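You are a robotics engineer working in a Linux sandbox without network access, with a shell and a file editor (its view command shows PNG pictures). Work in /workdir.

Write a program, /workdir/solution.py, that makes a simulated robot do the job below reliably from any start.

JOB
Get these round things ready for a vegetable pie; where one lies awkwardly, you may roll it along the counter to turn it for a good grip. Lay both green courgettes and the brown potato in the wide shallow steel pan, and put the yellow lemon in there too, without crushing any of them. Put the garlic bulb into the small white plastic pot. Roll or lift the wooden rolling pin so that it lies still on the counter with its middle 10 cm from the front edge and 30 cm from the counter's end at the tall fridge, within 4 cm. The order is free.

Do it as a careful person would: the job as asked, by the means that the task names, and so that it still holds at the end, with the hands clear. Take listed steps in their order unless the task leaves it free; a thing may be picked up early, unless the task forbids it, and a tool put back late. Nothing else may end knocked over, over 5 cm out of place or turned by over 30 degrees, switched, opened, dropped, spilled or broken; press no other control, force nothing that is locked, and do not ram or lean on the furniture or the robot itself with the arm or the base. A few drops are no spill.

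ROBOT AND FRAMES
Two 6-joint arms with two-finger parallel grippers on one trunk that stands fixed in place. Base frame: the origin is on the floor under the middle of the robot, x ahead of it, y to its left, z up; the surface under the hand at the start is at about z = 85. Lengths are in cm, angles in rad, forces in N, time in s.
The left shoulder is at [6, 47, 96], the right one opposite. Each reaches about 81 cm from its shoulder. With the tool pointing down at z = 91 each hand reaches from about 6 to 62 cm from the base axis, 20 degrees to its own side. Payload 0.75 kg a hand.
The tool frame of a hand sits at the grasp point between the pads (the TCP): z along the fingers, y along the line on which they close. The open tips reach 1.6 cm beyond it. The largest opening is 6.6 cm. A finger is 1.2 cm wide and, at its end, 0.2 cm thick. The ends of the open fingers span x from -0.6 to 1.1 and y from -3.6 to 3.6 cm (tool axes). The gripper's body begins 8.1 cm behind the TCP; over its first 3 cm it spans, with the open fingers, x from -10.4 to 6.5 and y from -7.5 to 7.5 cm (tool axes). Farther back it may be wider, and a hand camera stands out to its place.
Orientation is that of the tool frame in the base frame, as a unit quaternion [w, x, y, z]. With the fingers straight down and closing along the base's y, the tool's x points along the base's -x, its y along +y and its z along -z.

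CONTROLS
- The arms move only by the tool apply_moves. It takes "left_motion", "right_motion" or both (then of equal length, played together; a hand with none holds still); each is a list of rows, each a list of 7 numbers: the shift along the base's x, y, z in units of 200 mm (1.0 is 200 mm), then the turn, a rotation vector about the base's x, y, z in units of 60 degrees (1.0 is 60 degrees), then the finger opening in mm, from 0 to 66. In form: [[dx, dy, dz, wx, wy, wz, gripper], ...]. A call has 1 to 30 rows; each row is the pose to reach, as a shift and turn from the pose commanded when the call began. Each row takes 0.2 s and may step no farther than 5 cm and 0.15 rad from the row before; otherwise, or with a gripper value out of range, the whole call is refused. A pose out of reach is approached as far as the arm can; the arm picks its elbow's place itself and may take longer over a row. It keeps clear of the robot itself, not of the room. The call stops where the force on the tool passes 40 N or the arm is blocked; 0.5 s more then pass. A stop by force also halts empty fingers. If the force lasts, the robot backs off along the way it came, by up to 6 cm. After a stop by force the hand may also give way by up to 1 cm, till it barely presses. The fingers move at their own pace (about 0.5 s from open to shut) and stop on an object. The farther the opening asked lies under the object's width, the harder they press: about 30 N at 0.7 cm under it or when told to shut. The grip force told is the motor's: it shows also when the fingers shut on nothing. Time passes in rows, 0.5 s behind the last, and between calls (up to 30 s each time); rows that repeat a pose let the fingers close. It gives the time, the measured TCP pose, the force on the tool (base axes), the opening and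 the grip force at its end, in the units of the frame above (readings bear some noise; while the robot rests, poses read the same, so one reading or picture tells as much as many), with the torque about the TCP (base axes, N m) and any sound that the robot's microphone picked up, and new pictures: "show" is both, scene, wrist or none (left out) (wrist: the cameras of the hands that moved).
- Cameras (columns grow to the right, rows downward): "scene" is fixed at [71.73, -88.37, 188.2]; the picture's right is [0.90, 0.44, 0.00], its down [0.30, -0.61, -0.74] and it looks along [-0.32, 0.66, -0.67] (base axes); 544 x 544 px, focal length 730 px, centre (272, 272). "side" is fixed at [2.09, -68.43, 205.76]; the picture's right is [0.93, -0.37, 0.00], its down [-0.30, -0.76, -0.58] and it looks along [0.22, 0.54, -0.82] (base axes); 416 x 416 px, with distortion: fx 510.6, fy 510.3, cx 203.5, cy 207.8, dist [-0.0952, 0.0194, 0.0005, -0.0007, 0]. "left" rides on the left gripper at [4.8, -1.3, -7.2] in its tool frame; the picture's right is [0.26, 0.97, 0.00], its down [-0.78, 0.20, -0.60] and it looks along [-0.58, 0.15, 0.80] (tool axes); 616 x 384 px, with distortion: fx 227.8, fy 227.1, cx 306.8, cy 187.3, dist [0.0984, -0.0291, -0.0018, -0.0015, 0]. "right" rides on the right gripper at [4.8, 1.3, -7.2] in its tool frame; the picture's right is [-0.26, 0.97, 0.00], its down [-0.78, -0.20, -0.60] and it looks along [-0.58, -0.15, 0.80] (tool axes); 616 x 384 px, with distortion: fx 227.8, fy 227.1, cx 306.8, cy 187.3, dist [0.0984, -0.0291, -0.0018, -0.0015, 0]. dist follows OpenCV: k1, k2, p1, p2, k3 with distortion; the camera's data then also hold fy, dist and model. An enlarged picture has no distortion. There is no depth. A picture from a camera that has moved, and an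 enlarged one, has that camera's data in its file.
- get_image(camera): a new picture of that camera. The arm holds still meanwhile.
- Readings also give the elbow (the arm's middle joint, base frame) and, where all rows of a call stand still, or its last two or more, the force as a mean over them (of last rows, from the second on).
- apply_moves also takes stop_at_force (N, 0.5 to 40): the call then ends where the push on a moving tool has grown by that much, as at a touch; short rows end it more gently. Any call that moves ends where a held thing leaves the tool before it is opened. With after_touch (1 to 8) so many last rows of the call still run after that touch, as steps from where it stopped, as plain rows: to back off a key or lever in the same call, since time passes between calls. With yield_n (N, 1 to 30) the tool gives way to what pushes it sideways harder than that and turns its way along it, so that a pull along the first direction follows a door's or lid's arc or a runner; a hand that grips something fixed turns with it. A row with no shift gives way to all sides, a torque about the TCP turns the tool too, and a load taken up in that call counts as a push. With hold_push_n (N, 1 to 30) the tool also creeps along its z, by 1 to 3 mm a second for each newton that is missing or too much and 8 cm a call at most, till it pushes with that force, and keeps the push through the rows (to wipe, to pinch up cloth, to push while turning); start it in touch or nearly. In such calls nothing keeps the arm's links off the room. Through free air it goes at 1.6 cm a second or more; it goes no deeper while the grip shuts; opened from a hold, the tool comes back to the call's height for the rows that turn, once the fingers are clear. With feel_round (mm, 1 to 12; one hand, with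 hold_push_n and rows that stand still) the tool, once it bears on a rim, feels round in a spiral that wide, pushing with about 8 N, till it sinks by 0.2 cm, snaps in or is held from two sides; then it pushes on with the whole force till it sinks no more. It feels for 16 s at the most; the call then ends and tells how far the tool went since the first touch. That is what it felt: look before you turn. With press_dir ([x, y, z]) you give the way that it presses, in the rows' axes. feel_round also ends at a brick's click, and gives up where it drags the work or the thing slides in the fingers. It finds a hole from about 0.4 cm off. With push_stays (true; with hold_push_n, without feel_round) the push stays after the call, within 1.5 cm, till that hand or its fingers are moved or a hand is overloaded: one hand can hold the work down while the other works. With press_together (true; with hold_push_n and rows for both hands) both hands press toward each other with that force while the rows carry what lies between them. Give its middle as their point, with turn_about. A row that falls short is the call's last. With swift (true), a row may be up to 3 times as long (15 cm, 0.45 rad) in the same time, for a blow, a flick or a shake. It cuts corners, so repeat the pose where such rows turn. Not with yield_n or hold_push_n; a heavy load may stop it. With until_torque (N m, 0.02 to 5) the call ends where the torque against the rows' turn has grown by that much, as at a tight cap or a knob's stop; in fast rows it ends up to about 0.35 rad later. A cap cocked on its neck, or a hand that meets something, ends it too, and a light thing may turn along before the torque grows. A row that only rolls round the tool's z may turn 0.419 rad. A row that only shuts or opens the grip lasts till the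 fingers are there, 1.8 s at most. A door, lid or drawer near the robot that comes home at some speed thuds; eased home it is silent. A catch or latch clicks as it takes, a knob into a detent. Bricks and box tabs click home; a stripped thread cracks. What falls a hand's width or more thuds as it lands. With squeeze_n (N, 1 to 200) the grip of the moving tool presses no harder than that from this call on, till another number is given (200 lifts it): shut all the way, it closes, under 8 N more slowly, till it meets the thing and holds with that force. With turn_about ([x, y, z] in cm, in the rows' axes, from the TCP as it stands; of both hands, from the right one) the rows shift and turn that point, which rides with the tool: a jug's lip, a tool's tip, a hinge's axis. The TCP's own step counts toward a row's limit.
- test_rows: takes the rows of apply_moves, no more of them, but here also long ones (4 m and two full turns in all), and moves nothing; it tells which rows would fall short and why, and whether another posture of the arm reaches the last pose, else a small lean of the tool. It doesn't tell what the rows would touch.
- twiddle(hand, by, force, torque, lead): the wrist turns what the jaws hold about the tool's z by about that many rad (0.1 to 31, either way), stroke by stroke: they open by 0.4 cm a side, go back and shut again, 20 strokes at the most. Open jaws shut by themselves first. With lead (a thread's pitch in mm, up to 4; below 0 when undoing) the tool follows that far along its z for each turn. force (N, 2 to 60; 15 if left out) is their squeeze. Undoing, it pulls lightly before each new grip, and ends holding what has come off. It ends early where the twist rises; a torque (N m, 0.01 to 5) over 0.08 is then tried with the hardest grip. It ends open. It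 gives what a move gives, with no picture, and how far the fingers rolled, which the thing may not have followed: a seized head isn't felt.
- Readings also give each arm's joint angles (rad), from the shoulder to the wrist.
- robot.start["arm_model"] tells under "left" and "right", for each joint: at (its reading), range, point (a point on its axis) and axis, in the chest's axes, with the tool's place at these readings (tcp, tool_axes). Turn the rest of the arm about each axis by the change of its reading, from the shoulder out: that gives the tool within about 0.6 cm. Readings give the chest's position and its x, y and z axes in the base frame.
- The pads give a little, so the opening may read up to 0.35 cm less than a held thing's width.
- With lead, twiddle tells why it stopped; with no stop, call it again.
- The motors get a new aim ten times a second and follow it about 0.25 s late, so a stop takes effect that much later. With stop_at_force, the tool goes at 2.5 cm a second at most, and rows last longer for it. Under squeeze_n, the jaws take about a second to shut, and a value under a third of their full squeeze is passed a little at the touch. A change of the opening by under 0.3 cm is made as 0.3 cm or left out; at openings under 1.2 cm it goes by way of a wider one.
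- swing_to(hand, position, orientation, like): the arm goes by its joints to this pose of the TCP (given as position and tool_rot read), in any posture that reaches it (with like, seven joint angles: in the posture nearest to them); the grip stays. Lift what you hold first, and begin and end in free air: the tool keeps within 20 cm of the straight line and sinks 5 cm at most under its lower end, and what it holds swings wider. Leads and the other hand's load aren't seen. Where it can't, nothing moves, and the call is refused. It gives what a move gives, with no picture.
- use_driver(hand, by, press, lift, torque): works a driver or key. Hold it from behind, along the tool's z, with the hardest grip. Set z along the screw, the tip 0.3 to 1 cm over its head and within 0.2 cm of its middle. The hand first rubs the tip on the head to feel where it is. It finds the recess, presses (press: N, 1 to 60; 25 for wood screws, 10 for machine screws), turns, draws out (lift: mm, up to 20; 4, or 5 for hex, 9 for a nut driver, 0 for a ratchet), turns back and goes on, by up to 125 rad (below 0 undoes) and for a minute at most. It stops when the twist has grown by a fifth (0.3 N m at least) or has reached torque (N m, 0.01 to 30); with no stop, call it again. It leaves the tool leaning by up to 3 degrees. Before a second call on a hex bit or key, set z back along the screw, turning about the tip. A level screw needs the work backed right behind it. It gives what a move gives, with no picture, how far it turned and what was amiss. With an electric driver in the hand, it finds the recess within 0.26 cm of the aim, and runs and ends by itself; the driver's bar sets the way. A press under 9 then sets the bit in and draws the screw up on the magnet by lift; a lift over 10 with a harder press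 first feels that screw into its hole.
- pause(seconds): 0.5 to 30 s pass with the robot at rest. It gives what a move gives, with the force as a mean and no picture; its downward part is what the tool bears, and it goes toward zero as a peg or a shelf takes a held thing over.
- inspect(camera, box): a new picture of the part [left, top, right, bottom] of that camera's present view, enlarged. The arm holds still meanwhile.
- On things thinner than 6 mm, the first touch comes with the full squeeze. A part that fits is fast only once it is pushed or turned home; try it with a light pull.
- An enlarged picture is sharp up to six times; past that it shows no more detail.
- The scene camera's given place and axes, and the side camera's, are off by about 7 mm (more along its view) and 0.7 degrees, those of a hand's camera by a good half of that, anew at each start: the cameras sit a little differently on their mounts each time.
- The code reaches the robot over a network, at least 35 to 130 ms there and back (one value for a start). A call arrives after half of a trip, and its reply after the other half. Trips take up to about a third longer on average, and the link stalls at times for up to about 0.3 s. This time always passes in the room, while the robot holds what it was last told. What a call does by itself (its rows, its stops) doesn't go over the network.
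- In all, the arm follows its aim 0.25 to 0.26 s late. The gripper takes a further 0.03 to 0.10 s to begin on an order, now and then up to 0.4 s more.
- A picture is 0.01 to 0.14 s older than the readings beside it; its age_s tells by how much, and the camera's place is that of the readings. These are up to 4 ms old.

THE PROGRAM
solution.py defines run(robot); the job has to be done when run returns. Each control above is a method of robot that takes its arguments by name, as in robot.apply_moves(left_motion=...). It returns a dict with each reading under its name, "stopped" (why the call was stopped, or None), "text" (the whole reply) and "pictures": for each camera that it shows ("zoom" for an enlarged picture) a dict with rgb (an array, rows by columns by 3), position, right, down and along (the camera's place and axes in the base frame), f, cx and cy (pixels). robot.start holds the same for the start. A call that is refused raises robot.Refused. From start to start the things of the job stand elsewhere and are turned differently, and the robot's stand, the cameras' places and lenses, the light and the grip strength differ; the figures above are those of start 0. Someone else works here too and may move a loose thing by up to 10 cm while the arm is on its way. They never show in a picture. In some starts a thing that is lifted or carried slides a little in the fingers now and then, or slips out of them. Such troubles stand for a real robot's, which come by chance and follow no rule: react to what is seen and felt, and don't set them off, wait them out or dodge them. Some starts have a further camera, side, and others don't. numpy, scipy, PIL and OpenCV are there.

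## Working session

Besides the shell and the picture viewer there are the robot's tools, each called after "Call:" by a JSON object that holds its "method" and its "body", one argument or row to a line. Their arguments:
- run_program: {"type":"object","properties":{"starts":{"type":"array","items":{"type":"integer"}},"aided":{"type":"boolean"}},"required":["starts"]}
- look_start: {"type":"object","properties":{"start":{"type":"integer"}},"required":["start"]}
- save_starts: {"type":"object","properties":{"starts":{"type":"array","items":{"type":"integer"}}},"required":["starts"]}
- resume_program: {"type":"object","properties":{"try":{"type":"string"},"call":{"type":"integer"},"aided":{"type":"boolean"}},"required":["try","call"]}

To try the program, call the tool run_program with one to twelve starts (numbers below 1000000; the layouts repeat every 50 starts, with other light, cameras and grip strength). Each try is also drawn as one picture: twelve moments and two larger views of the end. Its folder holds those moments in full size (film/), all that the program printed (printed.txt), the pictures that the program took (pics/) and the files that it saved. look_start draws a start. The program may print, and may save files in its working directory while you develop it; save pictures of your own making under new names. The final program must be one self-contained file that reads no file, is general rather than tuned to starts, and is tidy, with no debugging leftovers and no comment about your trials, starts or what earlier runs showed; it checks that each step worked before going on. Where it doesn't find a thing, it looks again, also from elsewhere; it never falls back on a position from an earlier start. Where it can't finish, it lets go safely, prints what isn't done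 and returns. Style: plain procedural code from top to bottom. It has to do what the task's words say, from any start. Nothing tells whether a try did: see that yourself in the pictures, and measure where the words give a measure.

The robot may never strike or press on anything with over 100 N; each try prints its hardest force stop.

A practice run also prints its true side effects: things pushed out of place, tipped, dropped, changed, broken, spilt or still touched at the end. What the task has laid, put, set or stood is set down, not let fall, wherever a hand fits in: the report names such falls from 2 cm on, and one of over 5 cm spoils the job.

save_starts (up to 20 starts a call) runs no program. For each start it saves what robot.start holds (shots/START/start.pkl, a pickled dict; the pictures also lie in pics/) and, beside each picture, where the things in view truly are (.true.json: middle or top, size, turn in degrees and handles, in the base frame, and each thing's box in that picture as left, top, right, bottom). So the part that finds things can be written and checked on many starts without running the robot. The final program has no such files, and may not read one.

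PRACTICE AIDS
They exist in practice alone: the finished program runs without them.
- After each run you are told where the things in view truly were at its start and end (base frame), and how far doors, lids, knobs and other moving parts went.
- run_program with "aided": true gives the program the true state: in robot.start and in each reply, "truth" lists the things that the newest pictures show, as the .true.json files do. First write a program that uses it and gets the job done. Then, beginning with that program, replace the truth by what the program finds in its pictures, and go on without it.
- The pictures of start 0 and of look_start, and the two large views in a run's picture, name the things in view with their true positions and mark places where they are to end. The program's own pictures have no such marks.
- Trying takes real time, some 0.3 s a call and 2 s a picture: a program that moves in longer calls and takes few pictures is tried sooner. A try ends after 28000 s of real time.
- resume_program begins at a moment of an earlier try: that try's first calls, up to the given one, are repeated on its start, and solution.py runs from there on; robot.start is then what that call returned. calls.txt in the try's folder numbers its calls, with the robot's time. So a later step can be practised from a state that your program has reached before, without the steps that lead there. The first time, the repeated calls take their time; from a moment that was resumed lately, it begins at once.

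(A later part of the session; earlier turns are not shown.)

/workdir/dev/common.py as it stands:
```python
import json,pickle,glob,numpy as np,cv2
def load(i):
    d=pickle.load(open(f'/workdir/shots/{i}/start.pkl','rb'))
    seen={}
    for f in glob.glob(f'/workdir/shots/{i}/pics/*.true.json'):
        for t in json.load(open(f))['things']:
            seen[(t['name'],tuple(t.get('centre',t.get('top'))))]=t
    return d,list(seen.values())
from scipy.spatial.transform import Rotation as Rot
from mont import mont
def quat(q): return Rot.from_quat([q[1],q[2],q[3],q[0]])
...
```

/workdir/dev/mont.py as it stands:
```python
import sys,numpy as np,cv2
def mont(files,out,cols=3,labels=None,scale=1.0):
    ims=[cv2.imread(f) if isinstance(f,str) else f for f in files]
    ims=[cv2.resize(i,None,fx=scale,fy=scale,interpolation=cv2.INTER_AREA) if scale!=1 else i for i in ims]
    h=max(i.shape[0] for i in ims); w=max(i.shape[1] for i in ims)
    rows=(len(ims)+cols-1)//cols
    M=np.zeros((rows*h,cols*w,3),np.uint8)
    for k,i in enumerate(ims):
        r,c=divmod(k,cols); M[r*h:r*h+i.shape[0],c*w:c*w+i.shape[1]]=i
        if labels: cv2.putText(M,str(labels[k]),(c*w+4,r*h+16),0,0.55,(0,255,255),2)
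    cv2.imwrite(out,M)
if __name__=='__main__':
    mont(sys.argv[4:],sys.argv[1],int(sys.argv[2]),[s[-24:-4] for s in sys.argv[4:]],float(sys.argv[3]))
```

View /workdir/dev/a.jpg

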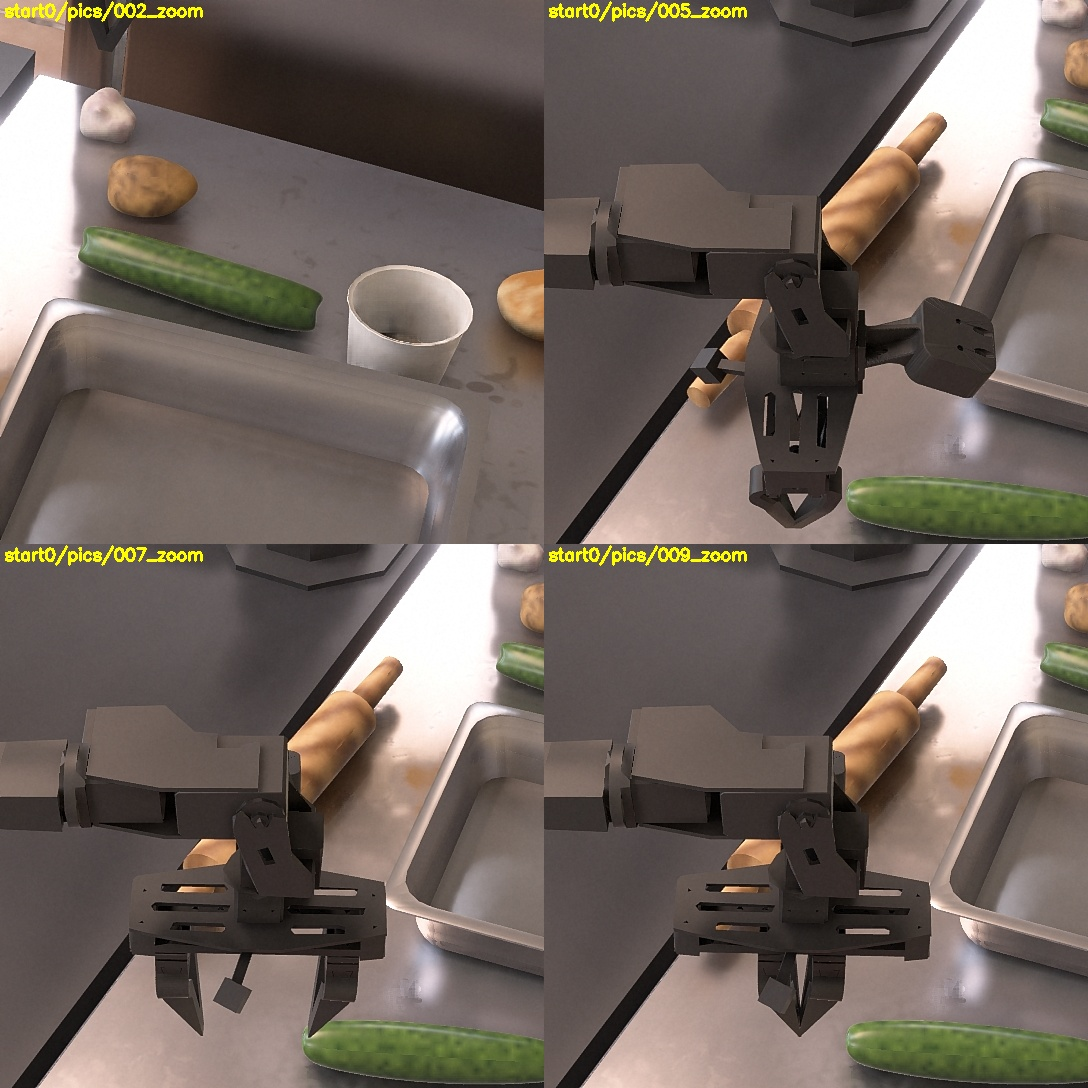

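View /workdir/dev/b.jpg

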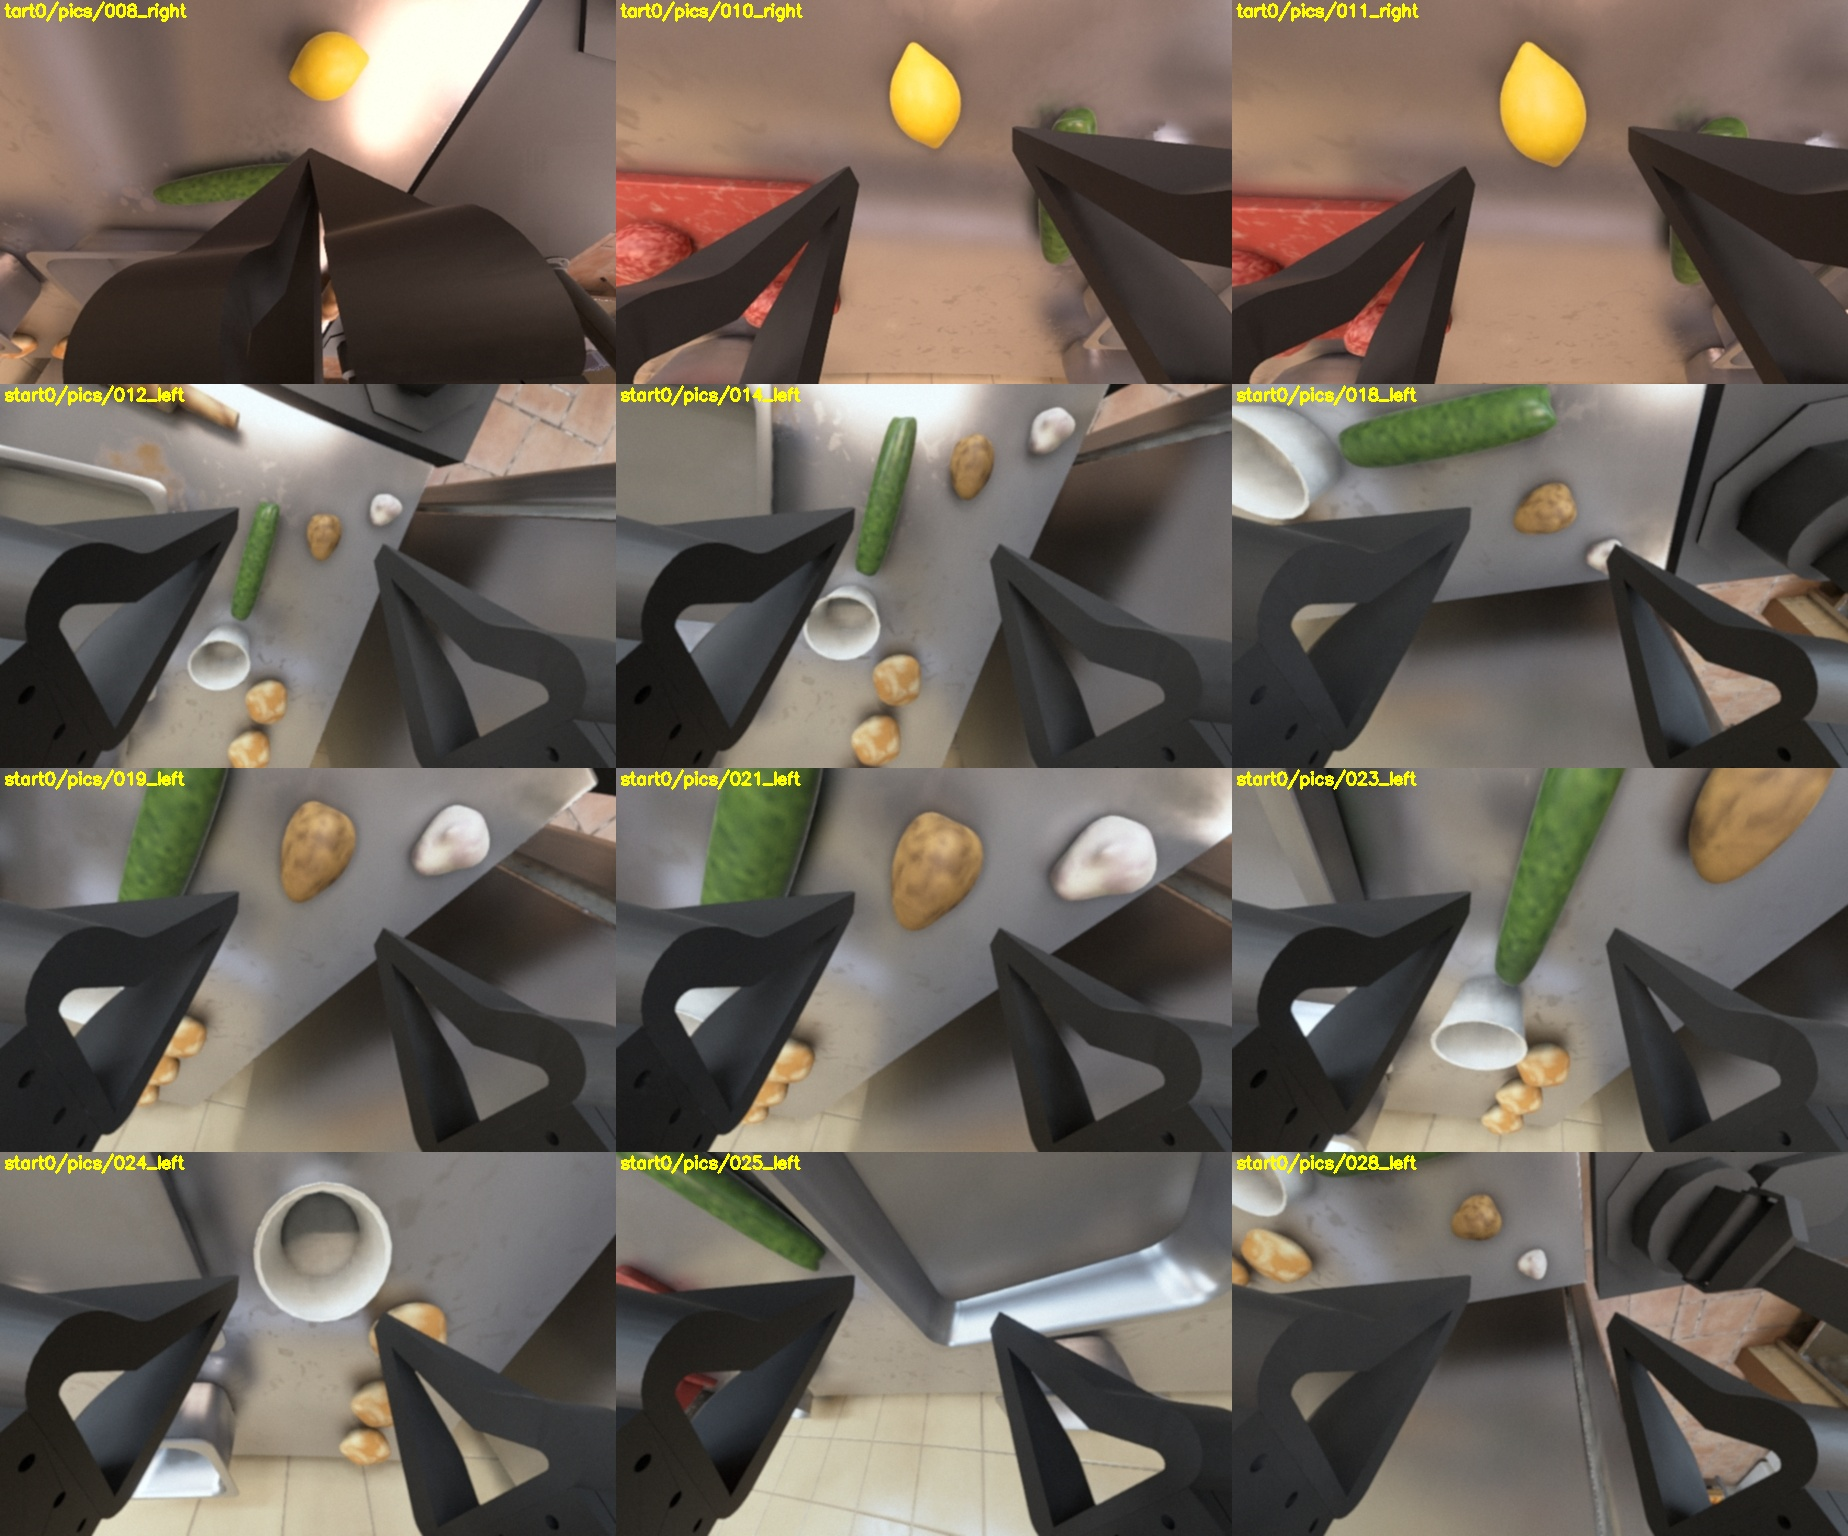

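```bash
cd /workdir; cat >> dev/common.py <<'E'
from scipy.spatial.transform import Rotation as Rot
from mont import mont
def quat(q): return Rot.from_quat([q[1],q[2],q[3],q[0]])
def project(p,P):
    P=np.asarray(P,float)-p['position']
    z=P@p['along']; x=P@p['right']/z; y=P@p['down']/z
    if 'dist' in p:
        k1,k2,p1,p2,k3=p['dist']; r=x*x+y*y; g=1+k1*r+k2*r*r
        x,y=x*g+2*p1*x*y+p2*(r+2*x*x),y*g+p1*(r+2*y*y)+2*p2*x*y
    return np.stack([p['f']*x+p['cx'],p.get('fy',p['f'])*y+p['cy']],-1)
E
python3 - <<'E'
import sys; sys.path.insert(0,'dev')
from common import *
from scipy.optimize import least_squares
log=pickle.load(open('runs/002_start0/log.pkl','rb'))
print(log[-3]['truth'][:3])
ims=[];lab=[]
for i in range(12):
    d,T=load(i)
    for h in('left','right'):
        ims.append(d['pictures'][h]['rgb'][70:260,170:450,::-1].copy()); lab.append(f'{i}{h[0]}')
mont(ims,'dev/a.jpg',6,lab)
for i in range(0,20,3):
    d,T=load(i); p=d['pictures']['left']; R=quat(d['left_tool_rot']).as_matrix()
    print(i,p['f'],p['cx'],p['cy'],p['dist'],p['rgb'].shape,np.round(R.T@(p['position']-d['left_position']),2),np.round(R.T@p['along'],3), d['pictures']['scene']['rgb'].shape,d['pictures']['scene'].get('dist'),d['pictures']['side']['position'])
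E
```

```text
[{'name': 'courgette', 'centre': [46.2, -14.9, 87.1], 'size': [20.0, 4.2, 4.1], 'yaw': -159.0, 'tilt': 0, 'foot_top_z': [85.0, 89.1]}, {'name': 'wide steel pan', 'centre': [52.5, 8.1, 88.2], 'size': [32.5, 26.5, 6.5], 'yaw': -174.0, 'tilt': 0, 'foot_top_z': [85.0, 91.5]}, {'name': 'courgette', 'centre': [43.0, 31.4, 87.1], 'size': [20.0, 4.2, 4.1], 'yaw': 0.0, 'tilt': 0, 'foot_top_z': [85.0, 89.1]}]
0 227.8 306.8 187.3 [ 0.0984 -0.0291 -0.0018 -0.0015  0.    ] (384, 616, 3) [ 4.82 -1.33 -7.33] [-0.576  0.154  0.803] (544, 544, 3) None [  2.09 -68.43 205.76]
3 227.8 306.8 187.3 [ 0.0984 -0.0291 -0.0018 -0.0015  0.    ] (384, 616, 3) [ 4.83 -1.25 -7.3 ] [-0.578  0.153  0.802] (544, 544, 3) None [  53.51 -140.34  199.5 ]
6 227.8 306.8 187.3 [ 0.0984 -0.0291 -0.0018 -0.0015  0.    ] (384, 616, 3) [ 4.82 -1.26 -7.33] [-0.577  0.152  0.803] (544, 544, 3) None [ 70.84  56.77 166.75]
9 227.8 306.8 187.3 [ 0.0984 -0.0291 -0.0018 -0.0015  0.    ] (384, 616, 3) [ 4.82 -1.3  -7.29] [-0.576  0.153  0.803] (544, 544, 3) None [  48.33 -152.74  196.81]
12 227.8 306.8 187.3 [ 0.0984 -0.0291 -0.0018 -0.0015  0.    ] (384, 616, 3) [ 4.85 -1.25 -7.34] [-0.576  0.152  0.803] (544, 544, 3) None [  60.22 -126.04  205.56]
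15 227.8 306.8 187.3 [ 0.0984 -0.0291 -0.0018 -0.0015  0.    ] (384, 616, 3) [ 4.83 -1.29 -7.31] [-0.576  0.152  0.803] (544, 544, 3) None [  88.42 -105.93  181.64]
18 227.8 306.8 187.3 [ 0.0984 -0.0291 -0.0018 -0.0015  0.    ] (384, 616, 3) [ 4.83 -1.29 -7.32] [-0.575  0.154  0.804] (544, 544, 3) None [  87.95 -105.28  230.82]
```

View /workdir/dev/a.jpg

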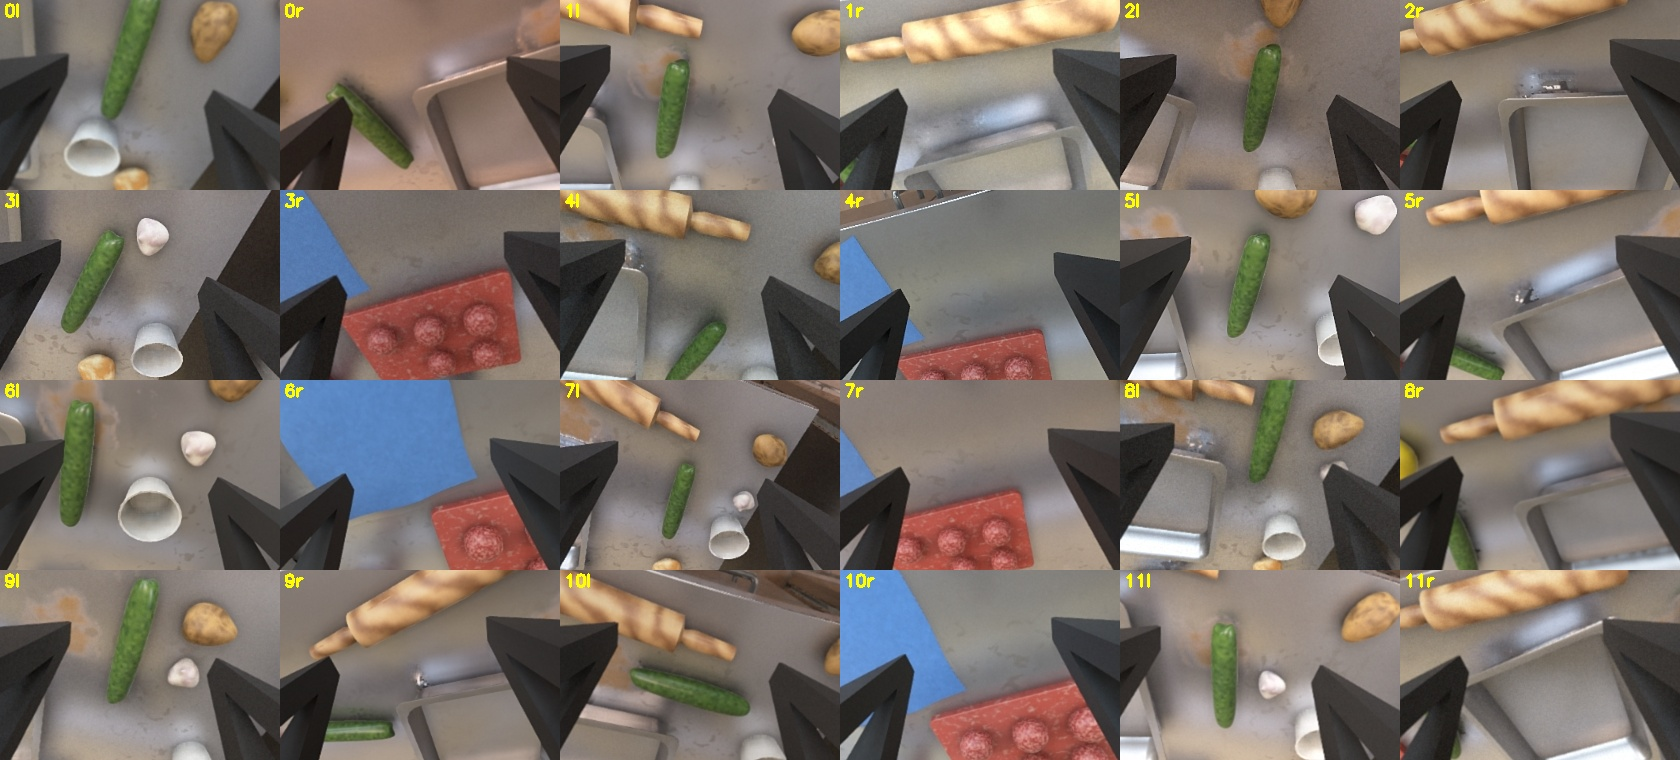

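```bash
cd /workdir; cat > dev/tips.py <<'E'
import sys; sys.path.insert(0,'/workdir/dev')
from common import *
from scipy.optimize import minimize
from scipy.ndimage import map_coordinates
data=[]
for i in range(20):
    d,T=load(i)
    for h in('left','right'):
        p=dict(d['pictures'][h]); R=quat(d[h+'_tool_rot']).as_matrix()
        p['position']=R.T@(p['position']-d[h+'_position'])
        for k in('right','down','along'): p[k]=R.T@p[k]
        g=np.log(cv2.GaussianBlur(p['rgb'].max(2).astype(np.float32),(0,0),1.0)+10)
        data.append((i,h,p,g))
def outline(m,s):
    xa,xb,a,b,c=m
    t=np.linspace(0.05,1,12)[:,None]
    A=np.array([xa,s*3.3,1.6]);B=np.array([xb,s*3.3,1.6])
    D=A+2.0*np.array([b,s*c,-1]);C=B+2.0*np.array([-a,0,-1])
    return [(D,A),(A,B),(B,C)]
def pts(m):
    P=[];Q=[];S=[]
    for s,mm in((1,m[:5]),(-1,m[5:])):
        for a,b in outline(mm,s):
            for t in np.linspace(.1,.9,9): P.append(a+(b-a)*t);Q.append(a+(b-a)*(t+.01));S.append(s)
    return np.array(P),np.array(Q),np.array(S)
def score(p,g,m,offs,w=2):
    P,Q,S=pts(m)
    t=project(p,Q)-project(p,P); t/=np.linalg.norm(t,axis=1)[:,None]; n=np.stack([-t[:,1],t[:,0]],1)*S[:,None]
    u=project(p,P[None]-offs[:,None])
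    f=lambda u:map_coordinates(g,[u[...,1]-.5,u[...,0]-.5],order=1,mode='nearest')
    return np.clip(f(u+w*n)-f(u-w*n),-.2,.9).mean(1)
def fit(p,g,m):
    o=np.zeros(3)
    for span,n,w in((1.0,17,3),(.15,7,1.5),(.05,5,1.2)):
        a=np.linspace(-span,span,n); G=o+np.stack(np.meshgrid(a,a,a),-1).reshape(-1,3); s=score(p,g,m,G,w); o=G[s.argmax()]
    return o,s.max()
m=np.array([.6,-.6,.3,.3,.5]*2)
for it in range(4):
    F=[fit(p,g,m) for i,h,p,g in data]
    r=minimize(lambda m:-np.mean([score(p,g,m,f[0][None],2.5 if it<2 else 1.2)[0] for (i,h,p,g),f in zip(data,F)]),m,method='Powell',options=dict(maxfev=400)); m=r.x
    print(m.round(2),r.fun)
O=np.array([f[0] for f in F]); print('L',O[::2].mean(0).round(2),O[::2].std(0).round(2),'R',O[1::2].mean(0).round(2),O[1::2].std(0).round(2),np.abs(O).max(0)); print(np.round([f[1] for f in F],2))
ims=[]
for (i,h,p,g),f in list(zip(data,F))[:4]:
    im=cv2.resize(p['rgb'][100:230,170:450,::-1],None,fx=2.5,fy=2.5)
    for u in project(p,pts(m)[0]-f[0]): cv2.circle(im,(int((u[0]-170)*2.5),int((u[1]-100)*2.5)),1,(0,255,255),-1)
    ims.append(im)
mont(ims,'/workdir/dev/a.jpg',2)
E
time python3 dev/tips.py
```

```text
[ 0.68 -0.4   0.16  0.21  0.48  0.64 -0.36  0.14  0.23  0.5 ] -0.613314
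[ 0.67 -0.37  0.16  0.22  0.45  0.65 -0.33  0.16  0.21  0.52] -0.6962583
[ 0.67 -0.36  0.17  0.21  0.46  0.66 -0.32  0.18  0.2   0.52] -0.5012018
[ 0.67 -0.35  0.17  0.21  0.46  0.66 -0.33  0.18  0.2   0.52] -0.50175947
L [-0.05 -0.03  0.  ] [0.22 0.24 0.39] R [-0.16 -0.06  0.01] [0.35 0.19 0.39] [0.825 0.6   0.75 ]
[0.39 0.49 0.54 0.52 0.55 0.53 0.4  0.57 0.53 0.65 0.59 0.58 0.42 0.56
 0.36 0.52 0.56 0.44 0.53 0.57 0.55 0.58 0.46 0.44 0.5  0.46 0.52 0.49
 0.47 0.43 0.45 0.55 0.47 0.51 0.35 0.56 0.36 0.58 0.56 0.43]
real	0m38.159s
user	0m34.867s
sys	0m1.328s
```

View /workdir/dev/a.jpg

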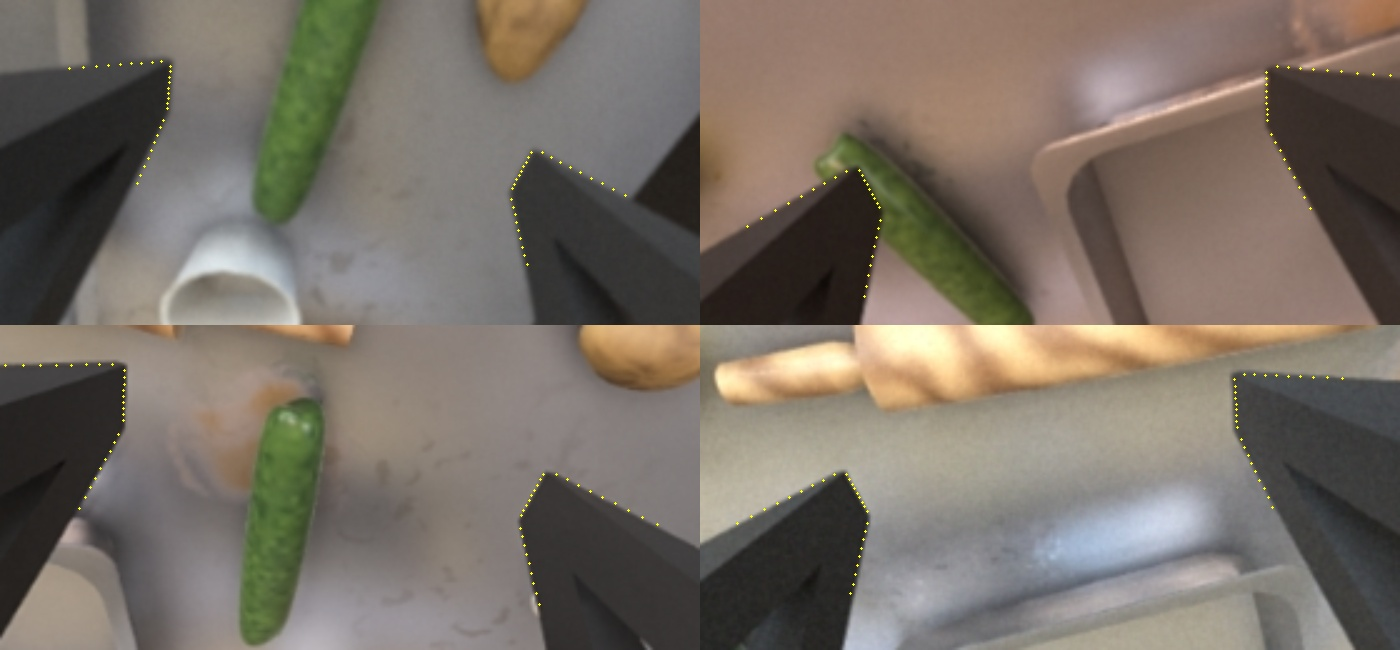

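```bash
cd /workdir; cat >> dev/common.py <<'E'
def ray(p,u,v): return p['along']+p['right']*(u-p['cx'])/p['f']+p['down']*(v-p['cy'])/p['f']
def corner(T):
    c=[t for t in T if t['name']=='cooled counter top'][0]; return np.array([c['top'][0]-41,c['top'][1]+95])
def flat(p,x0,x1,y0,y1,z,s):
    X,Y=np.meshgrid(np.arange(x0,x1,1/s),np.arange(y0,y1,1/s),indexing='ij')
    u=project(p,np.stack([X,Y,X*0+z],-1)).astype(np.float32)-.5
    return cv2.remap(p['rgb'],u[...,0],u[...,1],cv2.INTER_LINEAR)
E
python3 - <<'E'
import sys; sys.path.insert(0,'dev')
from common import *
A=[];b=[]
for i,u,v in[(0,364,156),(4,203,100),(13,431,136),(10,381,180),(3,302,150),(16,270,150),(12,372,110)]:
    d,T=load(i);p=d['pictures']['scene'];r=ray(p,u,v)[:2];n=np.array([-r[1],r[0]])/np.linalg.norm(r);A.append(n);b.append(n@(p['position'][:2]-corner(T)))
x=np.linalg.lstsq(np.array(A),np.array(b),rcond=None)[0];print(x,np.array(A)@x-b)
ims=[]
for i in range(12):
    d,T=load(i);im=flat(d['pictures']['scene'],5,95,-70,80,85,3.5)[...,::-1].copy();c=corner(T)
    cv2.drawMarker(im,(int((c[1]+70)*3.5),int((c[0]-5)*3.5)),(0,0,255),0,12);ims.append(im)
mont(ims,'dev/a.jpg',3,list(range(12)))
E
```

```text
[-2.46240003 27.4034606 ] [ 0.41517708 -2.85621349  0.91005877 -1.37013091  1.65644331  2.08979717
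 -0.86136008]
```

View /workdir/dev/a.jpg

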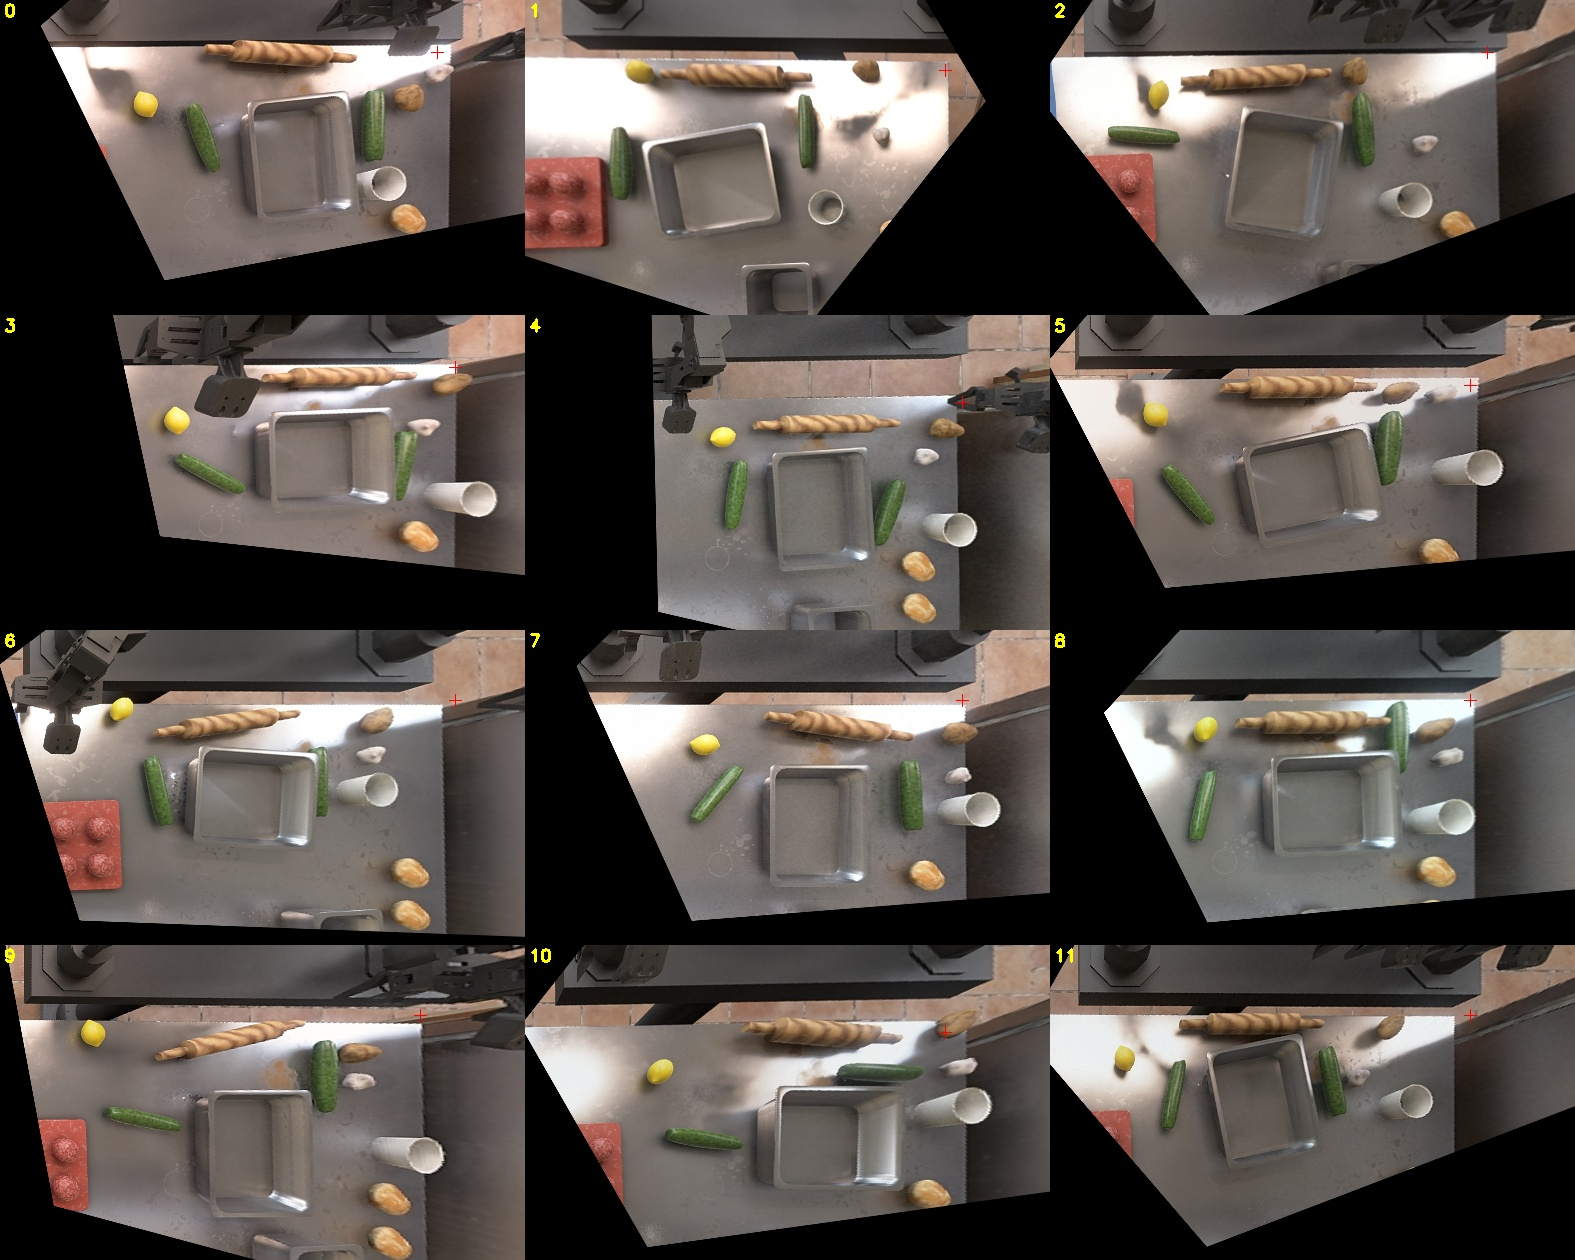

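```bash
cd /workdir; cat > dev/pnp.py <<'E'
import sys; sys.path.insert(0,'/workdir/dev')
from common import *
from scipy.optimize import least_squares
log=pickle.load(open('runs/002_start0/log.pkl','rb'))
T={t['name']+str(t['centre'][1]):t for t in log[0]['truth'] if 'centre' in t}
r=log[-6]; print([ (t['name'],t.get('box'),t.get('boxes')) for t in r['truth']][:4])
def seg(p,t):
    c=np.array(t['centre']); s=10
    im=flat(p,c[0]-14,c[0]+14,c[1]-14,c[1]+14,c[2],s); hsv=cv2.cvtColor(cv2.GaussianBlur(im,(0,0),1),cv2.COLOR_RGB2HSV).astype(int); H,S,V=hsv.transpose(2,0,1)
    m={'lemon':(H>18)&(H<35)&(S>130),'unpeeled potato':(H>8)&(H<25)&(S>85),'garlic':(S<45)&(V>165),'courgette':(H>33)&(H<70)&(S>70)}[t['name']]
    n,l,st,ce=cv2.connectedComponentsWithStats(cv2.morphologyEx(m.astype(np.uint8),cv2.MORPH_OPEN,np.ones((5,5))))
    k=[j for j in range(1,n) if st[j,4]>800]
    if not k: return None
    j=min(k,key=lambda j:np.linalg.norm(ce[j]-140)); return np.round(ce[j][::-1]/s-14,2),st[j,4]/100
OFF={'left':None,'right':None}
exec(open('dev/tips.py').read().split("m=np.array([.6")[0].replace('range(20)','range(1)'))
m=np.array([.77,-.24,.17,.21,.49]*2)
for i,h,p,g in data: OFF[h]=fit(p,g,m)[0]
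print(OFF)
for r in log:
    if 'cmd' not in r: continue
    h=r['cmd'][0]; p=dict(r['pictures'][h]); R=quat(r[h+'_tool_rot']); p['position']=p['position']+R.apply(OFF[h])
    out=[]
    for t in T.values():
        if t['name'] in('lemon','unpeeled potato','garlic') and np.hypot(*(np.array(t['centre'])-r[h+'_position'])[:2])<25:
            e=seg(p,t)
            if e and np.linalg.norm(e[0])<5: out.append(f"{t['name'][-6:]} {e[0]} A{e[1]:.0f}")
    print(h,r[h+'_position'],np.round((R*Rot.from_euler('y',np.pi)).as_euler('ZYX',degrees=True)[:2]),out)
E
python3 dev/pnp.py
```

```text
[('courgette', None, None), ('wide steel pan', None, None), ('courgette', None, None), ('unpeeled potato', None, None)]
{'left': array([ 0.175, -0.175, -0.375]), 'right': array([ 0.025, -0.375,  0.675])}Traceback (most recent call last):
  File "/workdir/dev/pnp.py", line 24, in <module>
    for t in T.values():
             ^^^^^^^^
AttributeError: 'list' object has no attribute 'values'
```

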